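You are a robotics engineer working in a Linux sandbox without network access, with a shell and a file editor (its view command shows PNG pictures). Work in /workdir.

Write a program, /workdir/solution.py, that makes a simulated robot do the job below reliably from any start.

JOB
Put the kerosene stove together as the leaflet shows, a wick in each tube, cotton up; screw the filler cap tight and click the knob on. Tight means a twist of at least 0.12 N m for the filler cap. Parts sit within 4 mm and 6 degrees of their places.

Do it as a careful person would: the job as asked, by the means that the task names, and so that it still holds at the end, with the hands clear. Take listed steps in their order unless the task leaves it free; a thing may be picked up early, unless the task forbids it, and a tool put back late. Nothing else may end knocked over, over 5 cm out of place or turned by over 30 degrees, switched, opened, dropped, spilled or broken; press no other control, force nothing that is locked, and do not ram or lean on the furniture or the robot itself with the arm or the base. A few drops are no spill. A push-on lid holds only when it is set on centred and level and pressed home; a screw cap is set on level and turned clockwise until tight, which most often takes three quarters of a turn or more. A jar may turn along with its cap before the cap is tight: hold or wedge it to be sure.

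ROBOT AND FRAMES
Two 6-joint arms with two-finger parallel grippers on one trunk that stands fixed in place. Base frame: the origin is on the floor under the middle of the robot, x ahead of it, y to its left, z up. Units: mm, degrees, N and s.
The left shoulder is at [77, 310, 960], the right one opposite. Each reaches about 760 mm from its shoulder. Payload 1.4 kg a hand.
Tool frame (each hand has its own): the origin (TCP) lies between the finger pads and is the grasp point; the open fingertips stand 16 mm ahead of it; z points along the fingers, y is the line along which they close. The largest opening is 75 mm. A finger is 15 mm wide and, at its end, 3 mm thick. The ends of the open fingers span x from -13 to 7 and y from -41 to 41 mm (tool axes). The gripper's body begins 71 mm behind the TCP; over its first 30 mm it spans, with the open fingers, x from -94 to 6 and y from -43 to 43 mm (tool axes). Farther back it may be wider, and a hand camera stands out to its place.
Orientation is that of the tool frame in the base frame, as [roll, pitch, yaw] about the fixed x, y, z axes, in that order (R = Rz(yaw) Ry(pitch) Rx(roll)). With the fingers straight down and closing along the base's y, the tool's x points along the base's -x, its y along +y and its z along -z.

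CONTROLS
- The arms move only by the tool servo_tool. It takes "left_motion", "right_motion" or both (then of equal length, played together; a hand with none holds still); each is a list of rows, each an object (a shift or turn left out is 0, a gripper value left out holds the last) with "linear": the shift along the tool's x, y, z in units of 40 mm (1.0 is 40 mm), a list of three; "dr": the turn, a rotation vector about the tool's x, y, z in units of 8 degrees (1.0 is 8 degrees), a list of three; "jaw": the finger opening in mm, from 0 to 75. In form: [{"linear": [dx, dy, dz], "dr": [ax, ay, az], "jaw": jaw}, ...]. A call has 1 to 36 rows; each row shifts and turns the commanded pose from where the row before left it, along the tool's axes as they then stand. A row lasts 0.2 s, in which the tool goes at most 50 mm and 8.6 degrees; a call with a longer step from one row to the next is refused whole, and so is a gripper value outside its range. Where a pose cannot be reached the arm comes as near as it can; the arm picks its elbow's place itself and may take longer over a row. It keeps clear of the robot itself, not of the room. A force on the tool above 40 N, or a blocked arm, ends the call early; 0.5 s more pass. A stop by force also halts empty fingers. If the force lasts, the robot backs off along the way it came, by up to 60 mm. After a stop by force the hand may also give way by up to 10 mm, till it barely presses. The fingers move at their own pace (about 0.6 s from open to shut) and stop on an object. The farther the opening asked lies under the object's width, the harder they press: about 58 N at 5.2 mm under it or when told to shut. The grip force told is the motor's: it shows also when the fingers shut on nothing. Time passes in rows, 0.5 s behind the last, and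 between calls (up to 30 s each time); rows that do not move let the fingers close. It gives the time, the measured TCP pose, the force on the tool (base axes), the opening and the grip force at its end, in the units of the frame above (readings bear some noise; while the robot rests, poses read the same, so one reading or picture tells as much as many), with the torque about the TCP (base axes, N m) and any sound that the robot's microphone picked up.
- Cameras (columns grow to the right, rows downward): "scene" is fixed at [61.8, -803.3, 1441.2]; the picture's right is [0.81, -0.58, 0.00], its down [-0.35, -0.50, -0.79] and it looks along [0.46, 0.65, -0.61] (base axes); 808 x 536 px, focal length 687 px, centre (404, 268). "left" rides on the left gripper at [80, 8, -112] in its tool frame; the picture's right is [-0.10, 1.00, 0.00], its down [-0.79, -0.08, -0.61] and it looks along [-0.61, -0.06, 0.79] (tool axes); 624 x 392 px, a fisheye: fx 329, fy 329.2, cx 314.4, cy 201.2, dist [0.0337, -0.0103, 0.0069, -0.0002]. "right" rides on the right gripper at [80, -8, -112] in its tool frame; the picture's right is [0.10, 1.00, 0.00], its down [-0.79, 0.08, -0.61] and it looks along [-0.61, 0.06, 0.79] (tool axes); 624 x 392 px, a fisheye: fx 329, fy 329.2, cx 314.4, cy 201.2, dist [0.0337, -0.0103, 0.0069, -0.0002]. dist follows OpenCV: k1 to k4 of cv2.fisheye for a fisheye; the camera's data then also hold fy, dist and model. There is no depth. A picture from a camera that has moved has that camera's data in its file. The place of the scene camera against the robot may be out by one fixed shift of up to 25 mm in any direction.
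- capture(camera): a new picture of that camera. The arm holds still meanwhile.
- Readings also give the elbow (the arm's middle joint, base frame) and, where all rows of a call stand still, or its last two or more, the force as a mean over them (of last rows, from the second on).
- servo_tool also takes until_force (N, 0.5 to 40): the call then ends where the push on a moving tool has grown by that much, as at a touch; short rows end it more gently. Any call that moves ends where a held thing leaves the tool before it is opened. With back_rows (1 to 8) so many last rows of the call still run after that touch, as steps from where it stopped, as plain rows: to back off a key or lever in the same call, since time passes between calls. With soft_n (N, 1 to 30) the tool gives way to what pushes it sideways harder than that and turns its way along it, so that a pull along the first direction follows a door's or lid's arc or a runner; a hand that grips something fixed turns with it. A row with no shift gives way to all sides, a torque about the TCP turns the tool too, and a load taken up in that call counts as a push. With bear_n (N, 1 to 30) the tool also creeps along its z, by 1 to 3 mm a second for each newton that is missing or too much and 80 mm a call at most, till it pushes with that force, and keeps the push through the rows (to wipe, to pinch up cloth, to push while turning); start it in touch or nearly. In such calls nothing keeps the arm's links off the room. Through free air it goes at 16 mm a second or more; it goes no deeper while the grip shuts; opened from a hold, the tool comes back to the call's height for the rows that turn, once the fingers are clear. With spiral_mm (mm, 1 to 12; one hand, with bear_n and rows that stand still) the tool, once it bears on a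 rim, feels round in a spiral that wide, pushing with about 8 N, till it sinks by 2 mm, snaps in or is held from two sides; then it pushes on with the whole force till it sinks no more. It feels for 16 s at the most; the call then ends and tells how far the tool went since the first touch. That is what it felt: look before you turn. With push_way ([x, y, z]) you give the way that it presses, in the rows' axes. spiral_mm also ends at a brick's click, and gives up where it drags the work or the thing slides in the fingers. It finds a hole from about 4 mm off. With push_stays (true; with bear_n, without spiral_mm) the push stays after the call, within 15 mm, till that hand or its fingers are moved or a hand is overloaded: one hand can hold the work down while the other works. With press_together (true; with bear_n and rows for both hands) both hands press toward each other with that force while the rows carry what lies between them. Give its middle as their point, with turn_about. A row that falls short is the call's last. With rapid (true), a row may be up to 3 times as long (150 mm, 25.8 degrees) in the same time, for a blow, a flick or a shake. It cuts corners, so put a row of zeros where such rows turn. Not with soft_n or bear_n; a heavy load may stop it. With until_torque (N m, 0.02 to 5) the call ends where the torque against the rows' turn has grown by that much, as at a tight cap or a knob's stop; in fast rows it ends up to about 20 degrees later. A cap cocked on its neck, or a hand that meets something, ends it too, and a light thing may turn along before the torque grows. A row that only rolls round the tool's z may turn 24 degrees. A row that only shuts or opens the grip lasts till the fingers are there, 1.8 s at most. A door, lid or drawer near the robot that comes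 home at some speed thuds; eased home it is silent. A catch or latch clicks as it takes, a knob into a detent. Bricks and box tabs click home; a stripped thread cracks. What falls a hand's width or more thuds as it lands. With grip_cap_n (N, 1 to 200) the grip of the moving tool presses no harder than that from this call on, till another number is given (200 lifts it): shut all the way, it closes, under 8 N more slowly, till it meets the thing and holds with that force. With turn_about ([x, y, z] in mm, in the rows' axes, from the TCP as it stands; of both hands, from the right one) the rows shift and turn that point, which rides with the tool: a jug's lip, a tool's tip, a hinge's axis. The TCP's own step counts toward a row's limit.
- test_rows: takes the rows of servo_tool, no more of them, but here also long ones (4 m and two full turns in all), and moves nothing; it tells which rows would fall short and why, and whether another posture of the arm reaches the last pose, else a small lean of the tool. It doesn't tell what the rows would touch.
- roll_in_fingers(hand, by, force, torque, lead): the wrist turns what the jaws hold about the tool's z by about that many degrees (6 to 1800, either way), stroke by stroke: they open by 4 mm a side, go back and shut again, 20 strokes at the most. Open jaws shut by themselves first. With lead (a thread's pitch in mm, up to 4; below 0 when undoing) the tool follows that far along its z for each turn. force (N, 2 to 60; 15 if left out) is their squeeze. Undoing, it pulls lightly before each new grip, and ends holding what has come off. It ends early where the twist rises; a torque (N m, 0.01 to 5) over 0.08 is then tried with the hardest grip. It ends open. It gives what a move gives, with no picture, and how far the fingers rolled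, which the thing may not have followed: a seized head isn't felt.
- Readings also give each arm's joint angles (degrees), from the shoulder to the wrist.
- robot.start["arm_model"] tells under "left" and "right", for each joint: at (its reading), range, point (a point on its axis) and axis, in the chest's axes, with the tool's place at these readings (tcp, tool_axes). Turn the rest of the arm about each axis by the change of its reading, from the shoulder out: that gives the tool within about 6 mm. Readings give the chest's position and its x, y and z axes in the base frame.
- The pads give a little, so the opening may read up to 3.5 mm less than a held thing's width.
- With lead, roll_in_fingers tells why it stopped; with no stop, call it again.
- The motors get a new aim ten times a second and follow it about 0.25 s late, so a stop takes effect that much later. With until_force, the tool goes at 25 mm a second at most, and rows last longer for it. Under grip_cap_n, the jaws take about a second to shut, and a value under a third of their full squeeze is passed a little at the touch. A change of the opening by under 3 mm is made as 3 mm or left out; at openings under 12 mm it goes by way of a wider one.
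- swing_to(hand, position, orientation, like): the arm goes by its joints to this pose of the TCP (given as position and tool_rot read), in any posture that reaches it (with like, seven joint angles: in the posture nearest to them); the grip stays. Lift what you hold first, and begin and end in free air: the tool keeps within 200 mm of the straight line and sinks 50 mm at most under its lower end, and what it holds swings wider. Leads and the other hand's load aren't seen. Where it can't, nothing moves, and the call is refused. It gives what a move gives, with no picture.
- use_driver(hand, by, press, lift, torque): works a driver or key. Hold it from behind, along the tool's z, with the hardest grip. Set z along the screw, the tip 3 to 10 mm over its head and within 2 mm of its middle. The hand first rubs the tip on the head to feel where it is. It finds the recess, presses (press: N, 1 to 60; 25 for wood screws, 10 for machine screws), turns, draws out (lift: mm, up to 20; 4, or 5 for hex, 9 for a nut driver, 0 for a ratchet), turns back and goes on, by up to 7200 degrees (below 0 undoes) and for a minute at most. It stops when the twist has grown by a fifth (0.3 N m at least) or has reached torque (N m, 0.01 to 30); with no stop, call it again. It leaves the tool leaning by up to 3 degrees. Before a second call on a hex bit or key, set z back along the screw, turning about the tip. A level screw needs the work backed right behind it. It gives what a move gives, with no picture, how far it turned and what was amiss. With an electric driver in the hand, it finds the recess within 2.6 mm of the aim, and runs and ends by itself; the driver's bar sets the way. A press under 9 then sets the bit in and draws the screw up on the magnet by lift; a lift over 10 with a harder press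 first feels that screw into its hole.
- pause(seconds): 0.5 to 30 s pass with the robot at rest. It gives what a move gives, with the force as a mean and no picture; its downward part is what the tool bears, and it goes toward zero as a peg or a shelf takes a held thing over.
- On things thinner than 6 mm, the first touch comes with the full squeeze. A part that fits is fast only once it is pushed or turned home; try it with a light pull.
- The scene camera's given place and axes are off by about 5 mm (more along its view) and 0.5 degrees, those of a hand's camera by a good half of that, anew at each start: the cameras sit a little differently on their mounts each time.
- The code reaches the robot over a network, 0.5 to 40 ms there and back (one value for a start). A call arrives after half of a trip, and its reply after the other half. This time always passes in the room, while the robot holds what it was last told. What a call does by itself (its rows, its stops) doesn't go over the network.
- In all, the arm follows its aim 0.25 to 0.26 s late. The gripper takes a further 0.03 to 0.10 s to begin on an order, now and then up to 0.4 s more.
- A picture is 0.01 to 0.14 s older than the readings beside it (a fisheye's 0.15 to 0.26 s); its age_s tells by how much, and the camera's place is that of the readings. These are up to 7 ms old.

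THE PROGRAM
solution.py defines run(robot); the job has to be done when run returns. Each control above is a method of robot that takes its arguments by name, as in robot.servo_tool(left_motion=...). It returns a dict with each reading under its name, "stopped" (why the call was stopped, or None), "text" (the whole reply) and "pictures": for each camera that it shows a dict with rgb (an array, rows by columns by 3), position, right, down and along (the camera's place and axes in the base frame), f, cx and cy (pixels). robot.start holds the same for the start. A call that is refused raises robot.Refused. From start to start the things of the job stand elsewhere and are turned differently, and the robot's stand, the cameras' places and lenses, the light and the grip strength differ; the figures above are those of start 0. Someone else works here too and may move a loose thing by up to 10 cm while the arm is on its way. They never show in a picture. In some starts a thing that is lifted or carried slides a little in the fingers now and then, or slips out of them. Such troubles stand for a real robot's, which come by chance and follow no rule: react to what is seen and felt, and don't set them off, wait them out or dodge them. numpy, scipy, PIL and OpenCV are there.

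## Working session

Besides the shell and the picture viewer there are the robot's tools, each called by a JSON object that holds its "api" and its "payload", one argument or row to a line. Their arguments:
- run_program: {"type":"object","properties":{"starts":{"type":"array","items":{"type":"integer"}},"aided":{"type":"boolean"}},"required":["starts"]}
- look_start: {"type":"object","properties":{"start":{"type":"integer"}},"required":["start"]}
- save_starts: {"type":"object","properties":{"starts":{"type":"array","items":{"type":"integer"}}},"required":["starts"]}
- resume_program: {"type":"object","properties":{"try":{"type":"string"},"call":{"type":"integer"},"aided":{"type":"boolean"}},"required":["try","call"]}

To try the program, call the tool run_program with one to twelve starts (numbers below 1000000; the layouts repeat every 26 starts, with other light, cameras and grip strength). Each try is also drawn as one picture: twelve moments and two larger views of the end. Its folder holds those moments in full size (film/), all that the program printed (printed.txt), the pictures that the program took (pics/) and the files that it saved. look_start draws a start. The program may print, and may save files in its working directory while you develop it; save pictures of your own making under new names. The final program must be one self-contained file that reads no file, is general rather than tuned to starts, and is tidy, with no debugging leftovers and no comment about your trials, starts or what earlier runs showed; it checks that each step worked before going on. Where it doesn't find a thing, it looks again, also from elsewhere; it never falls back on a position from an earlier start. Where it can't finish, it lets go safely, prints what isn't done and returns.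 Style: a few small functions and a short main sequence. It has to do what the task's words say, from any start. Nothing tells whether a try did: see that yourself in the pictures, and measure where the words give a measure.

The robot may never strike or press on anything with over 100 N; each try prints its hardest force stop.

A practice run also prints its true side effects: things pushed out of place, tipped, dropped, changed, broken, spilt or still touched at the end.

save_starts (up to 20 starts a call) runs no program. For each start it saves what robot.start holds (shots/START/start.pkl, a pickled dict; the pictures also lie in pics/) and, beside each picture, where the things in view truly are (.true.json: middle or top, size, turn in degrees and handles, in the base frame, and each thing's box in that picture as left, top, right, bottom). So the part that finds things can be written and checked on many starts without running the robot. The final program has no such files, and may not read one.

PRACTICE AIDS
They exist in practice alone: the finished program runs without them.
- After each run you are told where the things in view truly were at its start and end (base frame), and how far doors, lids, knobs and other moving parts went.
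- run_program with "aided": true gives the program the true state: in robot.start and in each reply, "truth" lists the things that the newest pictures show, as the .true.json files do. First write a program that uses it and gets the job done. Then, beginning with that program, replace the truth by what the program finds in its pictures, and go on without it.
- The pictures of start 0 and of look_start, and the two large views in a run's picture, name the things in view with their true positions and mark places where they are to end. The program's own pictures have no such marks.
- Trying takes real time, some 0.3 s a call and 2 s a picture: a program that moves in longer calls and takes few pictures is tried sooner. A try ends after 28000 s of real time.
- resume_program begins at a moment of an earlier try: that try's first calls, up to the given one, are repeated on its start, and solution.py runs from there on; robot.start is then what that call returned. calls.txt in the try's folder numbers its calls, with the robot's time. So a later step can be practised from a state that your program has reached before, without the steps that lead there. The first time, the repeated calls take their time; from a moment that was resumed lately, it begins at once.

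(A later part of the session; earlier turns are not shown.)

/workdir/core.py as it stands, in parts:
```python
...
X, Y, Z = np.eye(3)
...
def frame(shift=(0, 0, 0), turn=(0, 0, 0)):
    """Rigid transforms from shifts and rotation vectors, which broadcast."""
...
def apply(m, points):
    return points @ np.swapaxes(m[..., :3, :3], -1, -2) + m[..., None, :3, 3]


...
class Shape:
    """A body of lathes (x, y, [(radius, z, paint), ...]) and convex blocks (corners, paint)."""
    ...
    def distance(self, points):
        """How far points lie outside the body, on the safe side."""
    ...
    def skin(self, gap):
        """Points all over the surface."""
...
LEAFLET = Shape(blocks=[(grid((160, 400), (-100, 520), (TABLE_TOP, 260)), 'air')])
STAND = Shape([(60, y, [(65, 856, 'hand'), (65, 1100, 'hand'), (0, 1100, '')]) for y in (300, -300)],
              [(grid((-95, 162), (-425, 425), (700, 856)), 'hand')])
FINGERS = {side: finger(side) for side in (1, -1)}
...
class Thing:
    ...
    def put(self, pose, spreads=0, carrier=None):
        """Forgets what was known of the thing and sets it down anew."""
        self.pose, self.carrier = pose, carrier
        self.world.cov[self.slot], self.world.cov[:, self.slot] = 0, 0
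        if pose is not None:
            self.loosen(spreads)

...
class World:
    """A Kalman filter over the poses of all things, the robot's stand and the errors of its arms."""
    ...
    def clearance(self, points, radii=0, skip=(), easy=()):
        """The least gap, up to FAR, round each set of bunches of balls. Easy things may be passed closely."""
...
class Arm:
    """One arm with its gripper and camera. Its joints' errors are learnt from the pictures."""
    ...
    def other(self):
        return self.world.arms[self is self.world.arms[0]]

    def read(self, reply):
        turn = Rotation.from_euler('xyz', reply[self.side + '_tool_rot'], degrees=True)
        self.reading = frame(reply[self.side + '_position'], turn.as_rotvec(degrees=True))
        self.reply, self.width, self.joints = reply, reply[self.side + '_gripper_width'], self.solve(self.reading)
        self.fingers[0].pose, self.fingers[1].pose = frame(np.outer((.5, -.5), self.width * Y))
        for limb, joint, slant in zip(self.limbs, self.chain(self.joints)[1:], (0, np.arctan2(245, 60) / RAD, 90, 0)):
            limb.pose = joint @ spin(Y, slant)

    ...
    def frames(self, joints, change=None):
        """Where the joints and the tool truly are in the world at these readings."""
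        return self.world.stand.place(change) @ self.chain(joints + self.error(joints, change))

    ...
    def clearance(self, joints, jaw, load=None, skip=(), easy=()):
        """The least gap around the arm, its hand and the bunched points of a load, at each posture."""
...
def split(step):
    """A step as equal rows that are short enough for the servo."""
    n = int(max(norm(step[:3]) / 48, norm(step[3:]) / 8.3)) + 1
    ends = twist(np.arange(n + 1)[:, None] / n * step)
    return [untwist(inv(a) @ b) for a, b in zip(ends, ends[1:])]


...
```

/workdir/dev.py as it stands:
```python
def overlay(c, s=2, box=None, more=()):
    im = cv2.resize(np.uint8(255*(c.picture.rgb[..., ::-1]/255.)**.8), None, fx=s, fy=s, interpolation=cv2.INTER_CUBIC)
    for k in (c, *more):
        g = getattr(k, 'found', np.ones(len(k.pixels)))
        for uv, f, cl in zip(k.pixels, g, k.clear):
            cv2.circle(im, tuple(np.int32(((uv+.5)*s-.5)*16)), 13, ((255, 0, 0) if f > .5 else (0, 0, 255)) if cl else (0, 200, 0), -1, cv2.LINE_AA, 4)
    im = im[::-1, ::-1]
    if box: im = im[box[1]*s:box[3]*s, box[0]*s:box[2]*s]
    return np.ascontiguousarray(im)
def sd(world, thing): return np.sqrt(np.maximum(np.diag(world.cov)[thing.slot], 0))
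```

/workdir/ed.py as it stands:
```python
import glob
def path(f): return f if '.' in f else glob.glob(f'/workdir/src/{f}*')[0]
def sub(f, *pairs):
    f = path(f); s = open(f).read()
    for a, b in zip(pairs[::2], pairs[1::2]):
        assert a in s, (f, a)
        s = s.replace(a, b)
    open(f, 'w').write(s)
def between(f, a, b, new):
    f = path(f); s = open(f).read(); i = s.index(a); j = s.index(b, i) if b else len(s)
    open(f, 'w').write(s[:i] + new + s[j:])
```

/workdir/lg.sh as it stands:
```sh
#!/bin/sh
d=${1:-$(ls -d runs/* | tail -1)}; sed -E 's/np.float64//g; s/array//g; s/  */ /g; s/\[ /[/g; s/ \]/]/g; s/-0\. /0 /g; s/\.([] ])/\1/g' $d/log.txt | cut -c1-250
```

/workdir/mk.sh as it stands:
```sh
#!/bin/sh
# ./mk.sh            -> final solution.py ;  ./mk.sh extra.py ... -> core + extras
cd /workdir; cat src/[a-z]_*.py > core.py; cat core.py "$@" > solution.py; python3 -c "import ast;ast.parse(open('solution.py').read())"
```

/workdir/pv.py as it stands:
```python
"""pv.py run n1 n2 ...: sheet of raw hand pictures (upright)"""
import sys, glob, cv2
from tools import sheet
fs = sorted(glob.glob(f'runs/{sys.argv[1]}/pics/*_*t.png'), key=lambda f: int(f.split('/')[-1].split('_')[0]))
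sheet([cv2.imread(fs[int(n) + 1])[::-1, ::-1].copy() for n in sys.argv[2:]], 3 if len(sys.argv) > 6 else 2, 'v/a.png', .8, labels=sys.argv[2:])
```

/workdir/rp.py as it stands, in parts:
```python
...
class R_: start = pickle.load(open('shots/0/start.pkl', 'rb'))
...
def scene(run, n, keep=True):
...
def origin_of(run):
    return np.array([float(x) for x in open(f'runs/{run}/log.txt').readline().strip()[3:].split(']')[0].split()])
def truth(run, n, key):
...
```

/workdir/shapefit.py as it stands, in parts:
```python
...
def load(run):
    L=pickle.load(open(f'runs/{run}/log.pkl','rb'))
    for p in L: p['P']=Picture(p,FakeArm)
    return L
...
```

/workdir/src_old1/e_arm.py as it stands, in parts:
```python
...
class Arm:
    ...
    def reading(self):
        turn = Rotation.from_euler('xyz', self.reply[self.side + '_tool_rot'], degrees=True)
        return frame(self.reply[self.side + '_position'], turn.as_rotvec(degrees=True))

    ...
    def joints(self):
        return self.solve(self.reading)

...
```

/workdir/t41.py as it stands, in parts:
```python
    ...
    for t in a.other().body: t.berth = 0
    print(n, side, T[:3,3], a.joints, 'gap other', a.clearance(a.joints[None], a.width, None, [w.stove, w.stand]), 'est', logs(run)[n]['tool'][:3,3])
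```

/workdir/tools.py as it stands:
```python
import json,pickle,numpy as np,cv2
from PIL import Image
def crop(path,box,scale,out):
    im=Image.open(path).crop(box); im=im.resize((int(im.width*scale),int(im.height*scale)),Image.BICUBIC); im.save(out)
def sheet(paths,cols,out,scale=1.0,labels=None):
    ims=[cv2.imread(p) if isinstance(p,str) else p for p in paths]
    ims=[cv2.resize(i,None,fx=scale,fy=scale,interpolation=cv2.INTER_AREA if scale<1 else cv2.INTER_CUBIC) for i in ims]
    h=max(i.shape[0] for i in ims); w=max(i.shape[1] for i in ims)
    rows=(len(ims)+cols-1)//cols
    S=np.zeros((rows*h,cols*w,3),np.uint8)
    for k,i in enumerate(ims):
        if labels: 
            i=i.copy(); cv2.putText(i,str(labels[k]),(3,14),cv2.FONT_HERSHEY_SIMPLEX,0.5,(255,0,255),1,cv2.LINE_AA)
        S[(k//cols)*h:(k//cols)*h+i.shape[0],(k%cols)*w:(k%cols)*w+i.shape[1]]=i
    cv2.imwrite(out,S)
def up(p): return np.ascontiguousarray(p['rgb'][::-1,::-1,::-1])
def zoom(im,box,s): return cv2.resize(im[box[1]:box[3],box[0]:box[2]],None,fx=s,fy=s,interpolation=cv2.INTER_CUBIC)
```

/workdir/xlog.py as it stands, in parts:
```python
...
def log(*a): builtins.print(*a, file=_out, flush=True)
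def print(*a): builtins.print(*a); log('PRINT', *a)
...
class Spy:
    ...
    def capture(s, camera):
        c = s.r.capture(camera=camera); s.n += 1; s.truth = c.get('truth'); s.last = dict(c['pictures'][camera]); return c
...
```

View /workdir/v/a.png

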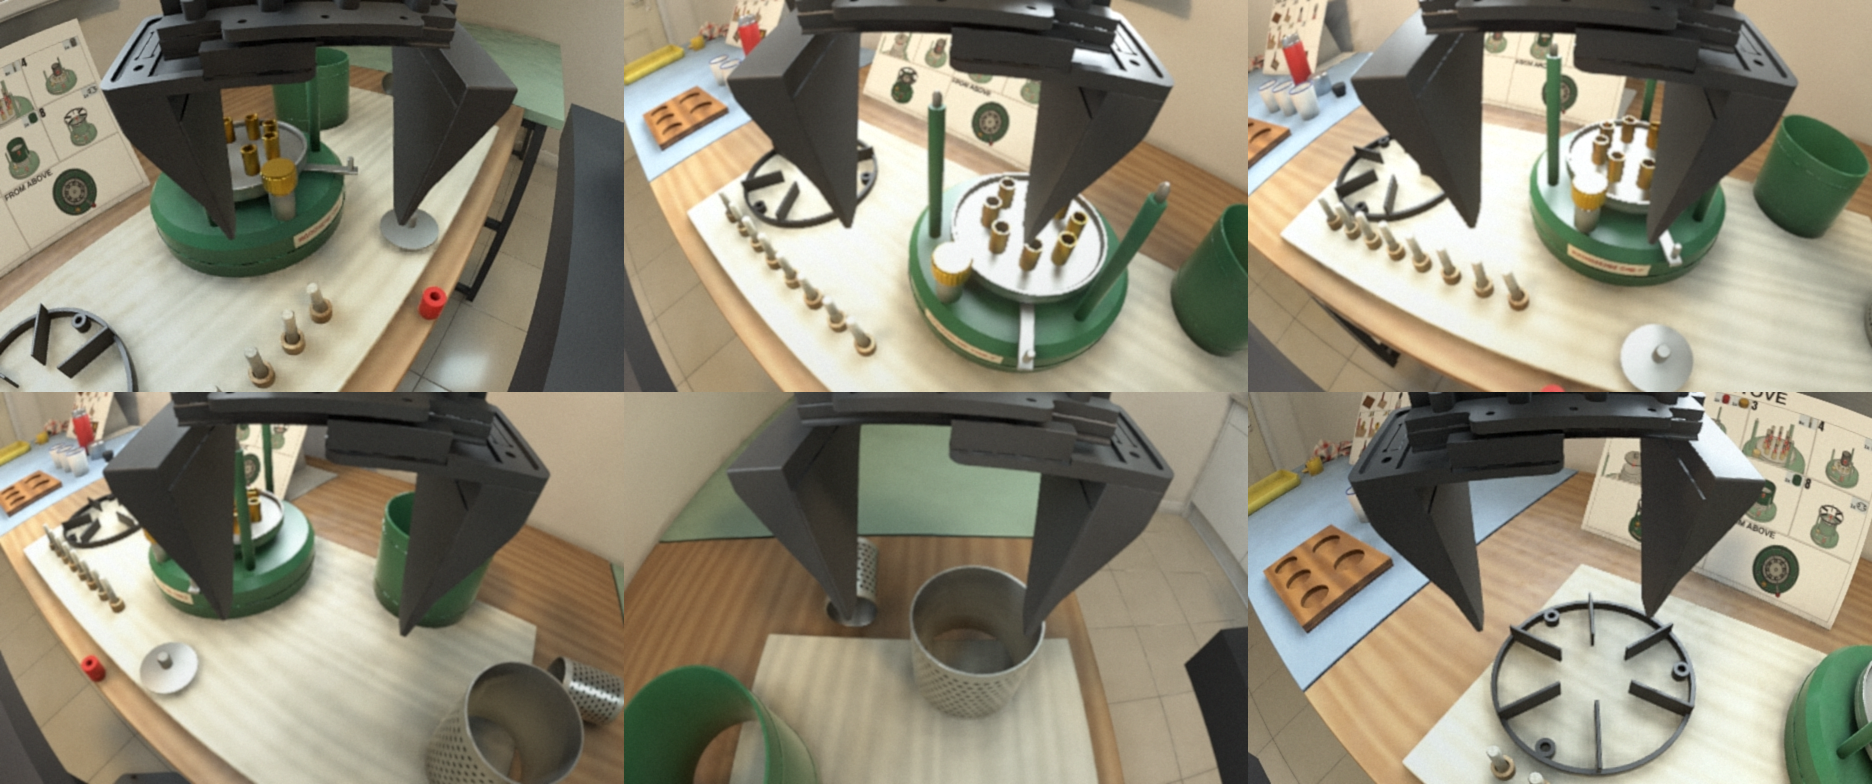

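```bash
cd /workdir && cat > solution.py <<'E'
import numpy as np, pickle
out = open('log.txt', 'w')
def run(robot):
    r = robot.pause(seconds=.5)
    print({k: r[k] for k in r if ('pos' in k or 'elbow' in k or 'joint' in k or 'rot' in k or 'force' in k)}, r['text'][-300:], file=out, flush=True)
    for c in ('scene', 'right', 'left'): robot.capture(camera=c)
E
sed -n 40,52p runs/041_start310/calls.txt; sed -n 176,184p runs/041_start293/calls.txt
```

```text
40 183.6 s capture
41 186.8 s servo_tool
42 188.5 s servo_tool
43 188.6 s capture
44 197.4 s servo_tool
45 204.2 s servo_tool
46 205.4 s servo_tool
47 206.7 s servo_tool
48 208.4 s servo_tool
49 216.0 s servo_tool
50 217.3 s servo_tool
51 224.7 s servo_tool
52 224.8 s capture
176 532.0 s servo_tool
177 534.9 s servo_tool
178 543.4 s servo_tool
179 544.5 s servo_tool
180 545.9 s servo_tool
181 547.6 s servo_tool
182 548.5 s servo_tool
183 549.8 s servo_tool
184 551.6 s servo_tool
```

{"api": "resume_program", "payload": {
  "try": "041_start310",
  "call": 46,
  "aided": true
}}

```text
start 310: the program ran to its end; ended at 207 s after 4 calls; force stops 0; side effects: stove cap is still touched; picture: runs/042_start310/film.png
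truly, at the start (base frame, mm): stove wick middle [325.0, 255.0, 778.0], turned -90.0 degrees; stove wick middle [325.0, 217.0, 778.0], turned -90.0 degrees; stove wick middle [325.0, 179.0, 778.0], turned -90.0 degrees; stove wick middle [325.0, 141.0, 778.0], turned -90.0 degrees; stove wick middle [325.0, 103.0, 778.0], turned -90.0 degrees; stove wick middle [325.0, 65.0, 778.0], turned -90.0 degrees; stove wick middle [325.0, 27.0, 778.0], turned -90.0 degrees; stove wick middle [325.0, -11.0, 778.0], turned -90.0 degrees; inner burner sleeve middle [514.0, -565.0, 769.0], turned 6.0 degrees; outer burner sleeve middle [388.0, -462.0, 800.0], turned 18.0 degrees; heat shield middle [584.0, -330.0, 808.0], turned -79.0 degrees; flame spreader middle [307.0, -149.0, 766.0], turned 171.0 degrees; pan support middle [450.0, 236.0, 765.0], turned 91.0 degrees; filler cap middle [258.0, 7.0, 755.0], turned 114.0 degrees; lever knob middle [246.0, -74.0, 754.0], turned 176.0 degrees; stove tank middle [483.0, -80.0, 855.0], turned -90.0 degrees
truly, at the end (base frame, mm): stove wick middle [325.0, 255.0, 778.0], turned -90.0 degrees; stove wick middle [325.0, 217.0, 778.0], turned -90.0 degrees; stove wick middle [325.0, 179.0, 778.0], turned -90.0 degrees; stove wick middle [325.0, 141.0, 778.0], turned -90.0 degrees; stove wick middle [325.0, 103.0, 778.0], turned -90.0 degrees; stove wick middle [325.0, 65.0, 778.0], turned -90.0 degrees; stove wick middle [325.0, 27.0, 778.0], turned -90.0 degrees; stove wick middle [325.0, -11.0, 778.0], turned -90.0 degrees; inner burner sleeve middle [514.0, -565.0, 769.0], turned 6.0 degrees; outer burner sleeve middle [388.0, -462.0, 800.0], turned 18.0 degrees; heat shield middle [584.0, -330.0, 808.0], turned -79.0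 degrees; flame spreader middle [307.0, -149.0, 766.0], turned 171.0 degrees; pan support middle [450.0, 236.0, 765.0], turned 91.0 degrees; filler cap middle [396.0, -50.0, 872.0], turned -102.0 degrees; lever knob middle [246.0, -74.0, 754.0], turned 176.0 degrees; stove tank middle [483.0, -80.0, 855.0], turned -90.0 degrees
```

{"api": "resume_program", "payload": {
  "try": "041_start293",
  "call": 179,
  "aided": true
}}

```text
start 293: the program ran to its end; ended at 546 s after 4 calls; force stops 0; side effects: stove knob is still touched; picture: runs/043_start293/film.png
truly, at the start (base frame, mm): stove wick middle [375.0, 305.0, 778.0], turned -90.0 degrees; stove wick middle [375.0, 267.0, 778.0], turned -90.0 degrees; stove wick middle [375.0, 229.0, 778.0], turned -90.0 degrees; stove wick middle [375.0, 191.0, 778.0], turned -90.0 degrees; stove wick middle [375.0, 153.0, 778.0], turned -90.0 degrees; stove wick middle [375.0, 115.0, 778.0], turned -90.0 degrees; stove wick middle [375.0, 77.0, 778.0], turned -90.0 degrees; stove wick middle [375.0, 39.0, 778.0], turned -90.0 degrees; inner burner sleeve middle [333.0, -208.0, 796.0], turned -162.0 degrees; outer burner sleeve middle [547.0, -424.0, 800.0], turned 66.0 degrees; heat shield middle [565.0, -250.0, 808.0], turned -90.0 degrees; flame spreader middle [420.0, -195.0, 766.0], turned -90.0 degrees; pan support middle [522.0, 309.0, 765.0], turned -102.0 degrees; filler cap middle [304.0, 181.0, 749.0], turned -32.0 degrees; lever knob middle [390.0, -389.0, 763.0], turned -23.0 degrees; cream work board middle [490.0, -30.0, 753.0], turned -90.0 degrees
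truly, at the end (base frame, mm): stove wick middle [375.0, 305.0, 778.0], turned -90.0 degrees; stove wick middle [375.0, 267.0, 778.0], turned -90.0 degrees; stove wick middle [375.0, 229.0, 778.0], turned -90.0 degrees; stove wick middle [375.0, 191.0, 778.0], turned -90.0 degrees; stove wick middle [375.0, 153.0, 778.0], turned -90.0 degrees; stove wick middle [375.0, 115.0, 778.0], turned -90.0 degrees; stove wick middle [375.0, 77.0, 778.0], turned -90.0 degrees; stove wick middle [375.0, 39.0, 778.0], turned -90.0 degrees; inner burner sleeve middle [333.0, -208.0, 796.0], turned -162.0 degrees; outer burner sleeve middle [547.0, -424.0, 800.0], turned 66.0 degrees; heat shield middle [565.0, -250.0, 808.0], turned -90.0 degrees; flame spreader middle [420.0, -195.0, 766.0], turned -90.0 degrees; pan support middle [522.0, 309.0, 765.0], turned -102.0 degrees; filler cap middle [445.0, -1.0, 845.0], turned -172.0 degrees; lever knob middle [423.0, -82.0, 865.0], turned 152.0 degrees; cream work board middle [490.0, -30.0, 753.0], turned -90.0 degrees
```

```bash
cd /workdir && cat runs/042*/log.txt runs/043*/log.txt; ls runs/042*/pics runs/043*/pics; python3 - <<'E'
import cv2, numpy as np, glob
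ims=[]
for r in ('042_start310','043_start293'):
    f=sorted(glob.glob(f'runs/{r}/pics/*scene.png'))[-1]; ims.append(cv2.imread(f))
cv2.imwrite('v/a.png',np.hstack(ims))
E
./mk.sh; cat > t72.py <<'E'
from rp import *
import ast
for run,S in (('042_start310',(485,-80,752)),('043_start293',(535,-30,752))):
    r=ast.literal_eval(open(f'runs/{run}/log.txt').read().split('}')[0]+'}')
    w=World(); w.stand.put(frame()); w.arms=[Arm(R_,w,s) for s in ('left','right')]
    for t in (w.board,w.table,w.rack,w.leaflet): t.pose=None
    for a in w.arms: a.read({**R_.start,**r})
    a=w.arms[0]; print(run,'joints',a.joints,'tool',a.reading[:3,3]); F=a.frames(a.joints); print(F[:,:3,3])
    print('gap stand',a.clearance(a.joints[None],75,None,a.other().body),'gap other',a.clearance(a.joints[None],75,None,[w.stand]))
    pts=apply(F[-1],a.skin.reshape(-1,3)); d=STAND.distance(pts); print('hand',d.min(),pts[d.argmin()],a.skin.reshape(-1,3)[d.argmin()]); print('wrist',STAND.distance(F[2:,:3,3]),STAND.distance(apply(F[4],65*Z[None])))
E
python3 t72.py
```

```text
{'left_position': [133.3, 17.1, 1038.2], 'left_tool_rot': [177.5, 51.6, 165.1], 'left_force': [6.5, 4.6, 0.7], 'left_mean force': [5.92, 5.01, 0.45], 'left_finger_force': 0.1, 'left_joint angles': [96.1, -3.2, 0.0, 101.1, 75.2, 141.3, 79.1], 'left_elbow': [58.8, 295.0, 1224.0], 'right_position': [390.9, -36.9, 886.8], 'right_tool_rot': [-179.0, -35.1, -39.2], 'right_force': [-0.4, -1.1, 0.1], 'right_mean force': [-0.03, -0.34, 0.68], 'right_finger_force': 55.7, 'right_joint angles': [56.6, 38.1, 0.0, 88.1, 56.7, 125.0, -83.6], 'right_elbow': [161.3, -146.9, 1168.0], 'chest position': [-0.1, -0.0, 960.2]} 1]
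right_gripper_width: 28.3
right_finger_force: 55.7
right_joint angles: [56.6, 38.1, 0.0, 88.1, 56.7, 125.0, -83.6]
right_elbow: [161.3, -146.9, 1168.0]
the left wrist leant on something, up to 10 N
chest position: [-0.1, -0.0, 960.2]
chest axes: [[1.0, 0.0, 0.0], [0.0, 1.0, 0.0], [0.0, 0.0, 1.0]]
{'left_position': [100.8, 66.1, 1069.6], 'left_tool_rot': [158.8, 65.2, 128.1], 'left_force': [-0.4, -0.7, 0.0], 'left_mean force': [-0.57, -0.15, 0.95], 'left_finger_force': 0.1, 'left_joint angles': [115.1, -19.3, 0.0, 114.2, 76.6, 156.7, 71.3], 'left_elbow': [88.2, 361.2, 1208.9], 'right_position': [420.9, -67.6, 878.7], 'right_tool_rot': [179.6, -50.8, -47.1], 'right_force': [0.4, -0.9, 0.1], 'right_mean force': [-0.4, -0.78, 0.34], 'right_finger_force': 51.8, 'right_joint angles': [53.7, 49.8, 0.0, 79.5, 64.4, 139.4, -72.6], 'right_elbow': [190.9, -120.9, 1129.9], 'chest position': [0.1, -0.1, 959.9]} , 0.34]
right_wrist_torque: [-0.01, -0.01, -0.03]
right_gripper_width: 21.9
right_finger_force: 51.8
right_joint angles: [53.7, 49.8, 0.0, 79.5, 64.4, 139.4, -72.6]
right_elbow: [190.9, -120.9, 1129.9]
chest position: [0.1, -0.1, 959.9]
chest axes: [[1.0, 0.0, 0.0], [0.0, 1.0, 0.0], [0.0, 0.0, 1.0]]
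runs/042_start310/pics:
065_scene.json
065_scene.png
066_right.json
066_right.png
067_left.json
067_left.png

runs/043_start293/pics:
215_scene.json
215_scene.png
216_right.json
216_right.png
217_left.json
217_left.png
042_start310 joints [-96.08  -3.27  11.14  75.07  51.3  -78.99] tool [ 133.3   17.1 1038.2]
[[  60.    300.    959.9 ]
 [  57.88  280.11  959.9 ]
 [  59.48  295.11 1223.47]
 [  32.91   45.61 1249.38]
 [  31.94   36.56 1175.94]
 [  31.94   36.56 1175.94]
 [ 133.3    17.1  1038.2 ]]
gap stand [50.] gap other [19.03]
hand 156.19211224581232 [  62.74   78.82 1099.43] [   4.22   46.   -102.  ]
wrist [123.47 242.34 213.87 213.87 182.2 ] [225.82]
043_start293 joints [-115.16  -19.25   24.19   76.64   66.71  -71.36] tool [ 100.8   66.1 1069.6]
[[  60.    300.    959.9 ]
 [  51.5   281.9   959.9 ]
 [  88.5   360.69 1209.13]
 [ -17.46  135.08 1247.82]
 [ -22.06  125.27 1174.62]
 [ -22.06  125.27 1174.62]
 [ 100.8    66.1  1069.6 ]]
gap stand [50.] gap other [50.]
hand 79.12455252112369 [  -9.86  173.94 1026.65] [ 103.23   24.61 -120.24]
wrist [109.15 188.64 148.19 148.19 172.43] [209.94]
```

View /workdir/v/a.png

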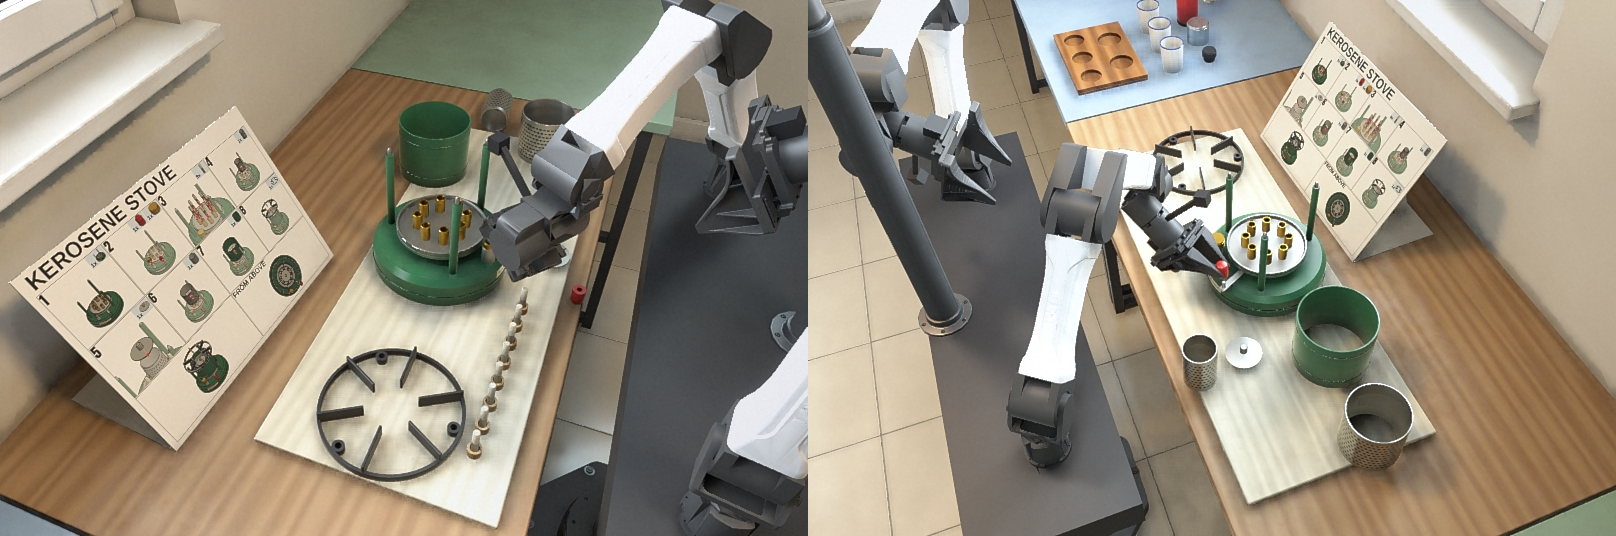

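```bash
cd /workdir && cat > t73.py <<'E'
from core import *
import json,glob
np.set_printoptions(precision=1,suppress=True)
f=sorted(glob.glob('runs/043_start293/pics/*scene.json'))[-1]; d=json.load(open(f)); print({k:v for k,v in d.items() if k!='rgb'})
R=np.c_[d['right'],d['down'],d['along']]; o=np.array(d['position'])
ray=lambda u,v: R@((u-d['cx'])/d['f'],(v-d['cy'])/d['f'],1)
for z in (856,850):
    r=ray(945-808,318); print(z,o+r*(z-o[2])/r[2])
im=cv2.imread(f[:-4]+'png')
def draw(im,d,x,rad,z1):
    R=np.c_[d['right'],d['down'],d['along']]; o=np.array(d['position'])
    for z in np.arange(856,z1,40):
        p=(np.c_[x+rad*np.cos(np.arange(0,6.3,.1)),rad*np.sin(np.arange(0,6.3,.1)),np.full(63,z)]-o)@R
        if p[:,2].min()>20: cv2.polylines(im,[np.int32(p[:,:2]/p[:,2:]*d['f']+(d['cx'],d['cy']))],True,(0,0,255),1)
    return im
import sys
x,rad=map(float,sys.argv[1:3]); ims=[draw(im,d,x,rad,1800)]
for n in range(26):
    d=json.load(open(f'shots/{n}/pics/000_scene.json')); R=np.c_[d['right'],d['down'],d['along']]; p=((x,0,1000)-np.array(d['position']))@R; u=p[:2]/p[2]*d['f']+(d['cx'],d['cy'])
    if p[2]>0 and 0<u[0]<808 and 0<u[1]<536: ims.append(draw(cv2.imread(f'shots/{n}/pics/000_scene.png'),d,x,rad,1800)); print(n,d['position'],end=';')
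ims+=ims*3
cv2.imwrite('v/a.png',np.vstack([np.hstack(ims[:2]),np.hstack(ims[2:4])]))
E
python3 t73.py -55 22
```

```text
{'position': [113.7, -866.8, 1871.7], 'right': [0.9337, -0.3582, 0.0], 'down': [-0.273, -0.7116, -0.6474], 'along': [0.2319, 0.6044, -0.7622], 'f': 736.3, 'cx': 404.0, 'cy': 268.0, 'age_s': 0.093}
856 [-44.1  -2.5 856. ]
850 [-45.    2.6 850. ]
1 [79.5, 1080.8, 1562.3];2 [-141.4, 960.8, 2160.4];4 [276.1, -981.2, 1412.3];5 [-1.7, -1119.1, 1611.0];7 [-63.0, 997.6, 1547.9];8 [4.0, -1091.0, 1590.1];9 [268.5, 509.5, 1732.9];10 [144.5, 531.4, 1701.5];11 [192.5, -727.7, 1571.9];12 [-227.5, 1156.6, 2117.6];13 [0.8, -1033.5, 1698.9];15 [-45.7, -906.5, 1332.4];17 [31.3, 970.2, 1675.0];19 [171.3, 957.0, 1724.5];21 [79.8, -772.6, 1553.0];22 [303.9, -732.7, 1712.1];24 [132.3, 855.4, 1830.7];25 [-14.3, 1250.9, 1841.4];
```

View /workdir/v/a.png

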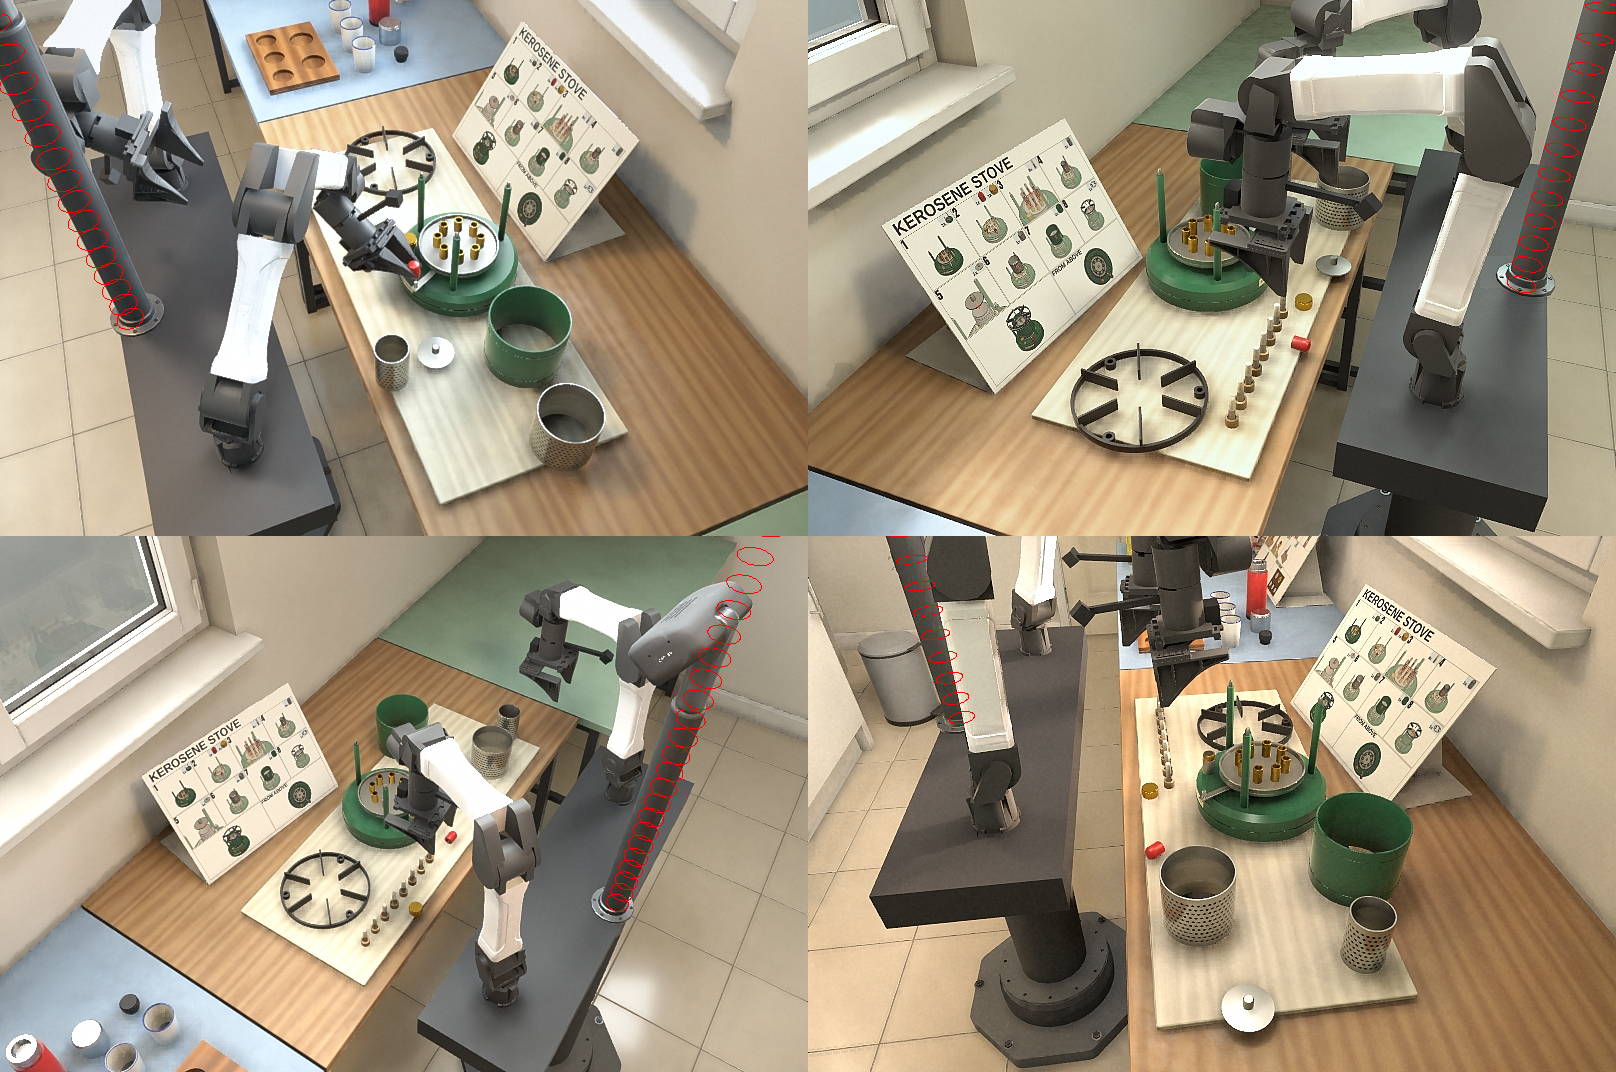

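```bash
cd /workdir && python3 - <<'E'
from ed import *
sub('b_shapes', """STAND = Shape([(60, y, [(65, 856, 'hand'), (65, 1100, 'hand'), (0, 1100, '')]) for y in (300, -300)],
""", """STAND = Shape([(x, y, [(65, 856, 'hand'), (65, top, 'hand'), (0, top, '')])
               for x, y, top in ((60, 300, 1100), (60, -300, 1100), (-55, 0, 1700))],
""")
E
./mk.sh; python3 t72.py | grep 'gap stand'; ./lg.sh runs/041_start295 | grep 'identify knob\|PRINT\|< plan.*w 2[18]' | cut -c1-170; python3 pv.py 041_start295 $(./lg.sh runs/041_start295 | grep 'identify knob' | head -3 | awk '{print substr($1,2)}') 42 50 53 54 55 58
```

```text
gap stand [-34.27] gap other [19.03]
gap stand [-51.69] gap other [50.]
 p5 identify knob 0.96 [-233.2 193.2 -0.7] true[0.2 0.8 -0.3] t89/90
 p7 identify knob 0.88 [-233.8 193.3 -0.8] true[0.8 0.7 -0.2] t89/90
 p11 identify knob 0.92 [-232.9 191.2 -0.7] true[-0.1 2.8 -0.3] t89/90
< plan 34.7s right pick(yaw 3 lean -0) place(yaw -68 lean 20) pad [0 -3 14] w 28.0+16 final False [-181.7 -233.9 11.3]
< plan 4.1s right pick(yaw 22 lean 30) place(yaw -100 lean -60) pad [2.6 0 18.5] w 21.5+16 final True [-109.7 -55.2 68]
PRINT the knob does not go in; trying again
< plan 7.5s right pick(yaw 25 lean 30) place(yaw -100 lean -60) pad [2.6 0 18.5] w 21.5+16 final True [-108.5 -56 68]
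PRINT the knob does not go in; trying again
< plan 6.4s right pick(yaw 25 lean 30) place(yaw -100 lean -60) pad [2.6 0 22.5] w 21.5+16 final True [-109.4 -55.6 68]
PRINT the knob does not go in; trying again
< plan 47.0s right pick(yaw 25 lean 30) place(yaw -100 lean -60) pad [2.6 0 18.5] w 21.5+16 final True [-109 -55.6 68]
PRINT the knob does not go in; trying again
< plan 46.7s right pick(yaw 25 lean 25) place(yaw 140 lean -65) pad [2.7 0 22.3] w 21.5+16 final True [-109.1 -55.4 68]
PRINT the knob does not go in; trying again
< plan 34.8s right pick(yaw 24 lean 25) place(yaw 139 lean -65) pad [2.7 0 18.3] w 21.5+16 final True [-108.3 -54.6 68]
PRINT the knob does not go in; trying again
< plan 22.9s right pick(yaw 23 lean 25) place(yaw 139 lean -65) pad [2.7 0 18.3] w 21.5+16 final True [-108.2 -54.7 68]
PRINT the knob does not go in; trying again
< plan 35.0s right pick(yaw 21 lean 25) place(yaw 140 lean -65) pad [2.7 0 18.3] w 21.5+16 final True [-108.2 -54.3 68]
PRINT the knob does not go in; trying again
< plan 36.8s right pick(yaw 19 lean 25) place(yaw 140 lean -65) pad [2.7 0 18.3] w 21.5+16 final True [-107.9 -54.8 68]
PRINT the knob sits badly in the hand; trying again
< plan 52.4s right pick(yaw 18 lean 25) place(yaw 140 lean -65) pad [2.7 0 22.3] w 21.5+16 final True [-107.3 -55.1 68]
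PRINT the knob is not where it was; trying again
 p341 identify knob 0.93 [-165.9 -233.7 11.3] true[0.9 0.7 -0.3] t87/90
 p342 identify knob 0.97 [-165.5 -234 11.3] true[0.5 1 -0.3] t87/90
< plan 104.5s right pick(yaw 14 lean -5) place(yaw -78 lean -5) pad [-3 0 17.3] w 21.5+16 final False [-197.5 -77.7 11.3]
< plan 29.9s right pick(yaw -78 lean -25) place(yaw 70 lean 65) pad [-2.7 0 18.3] w 21.5+16 final True [-108.7 -55.7 68]
PRINT the left arm was stopped: stopped in row 6 (left hand): the held thing left the tool; the commanded pose is now the measured one; trying again
```

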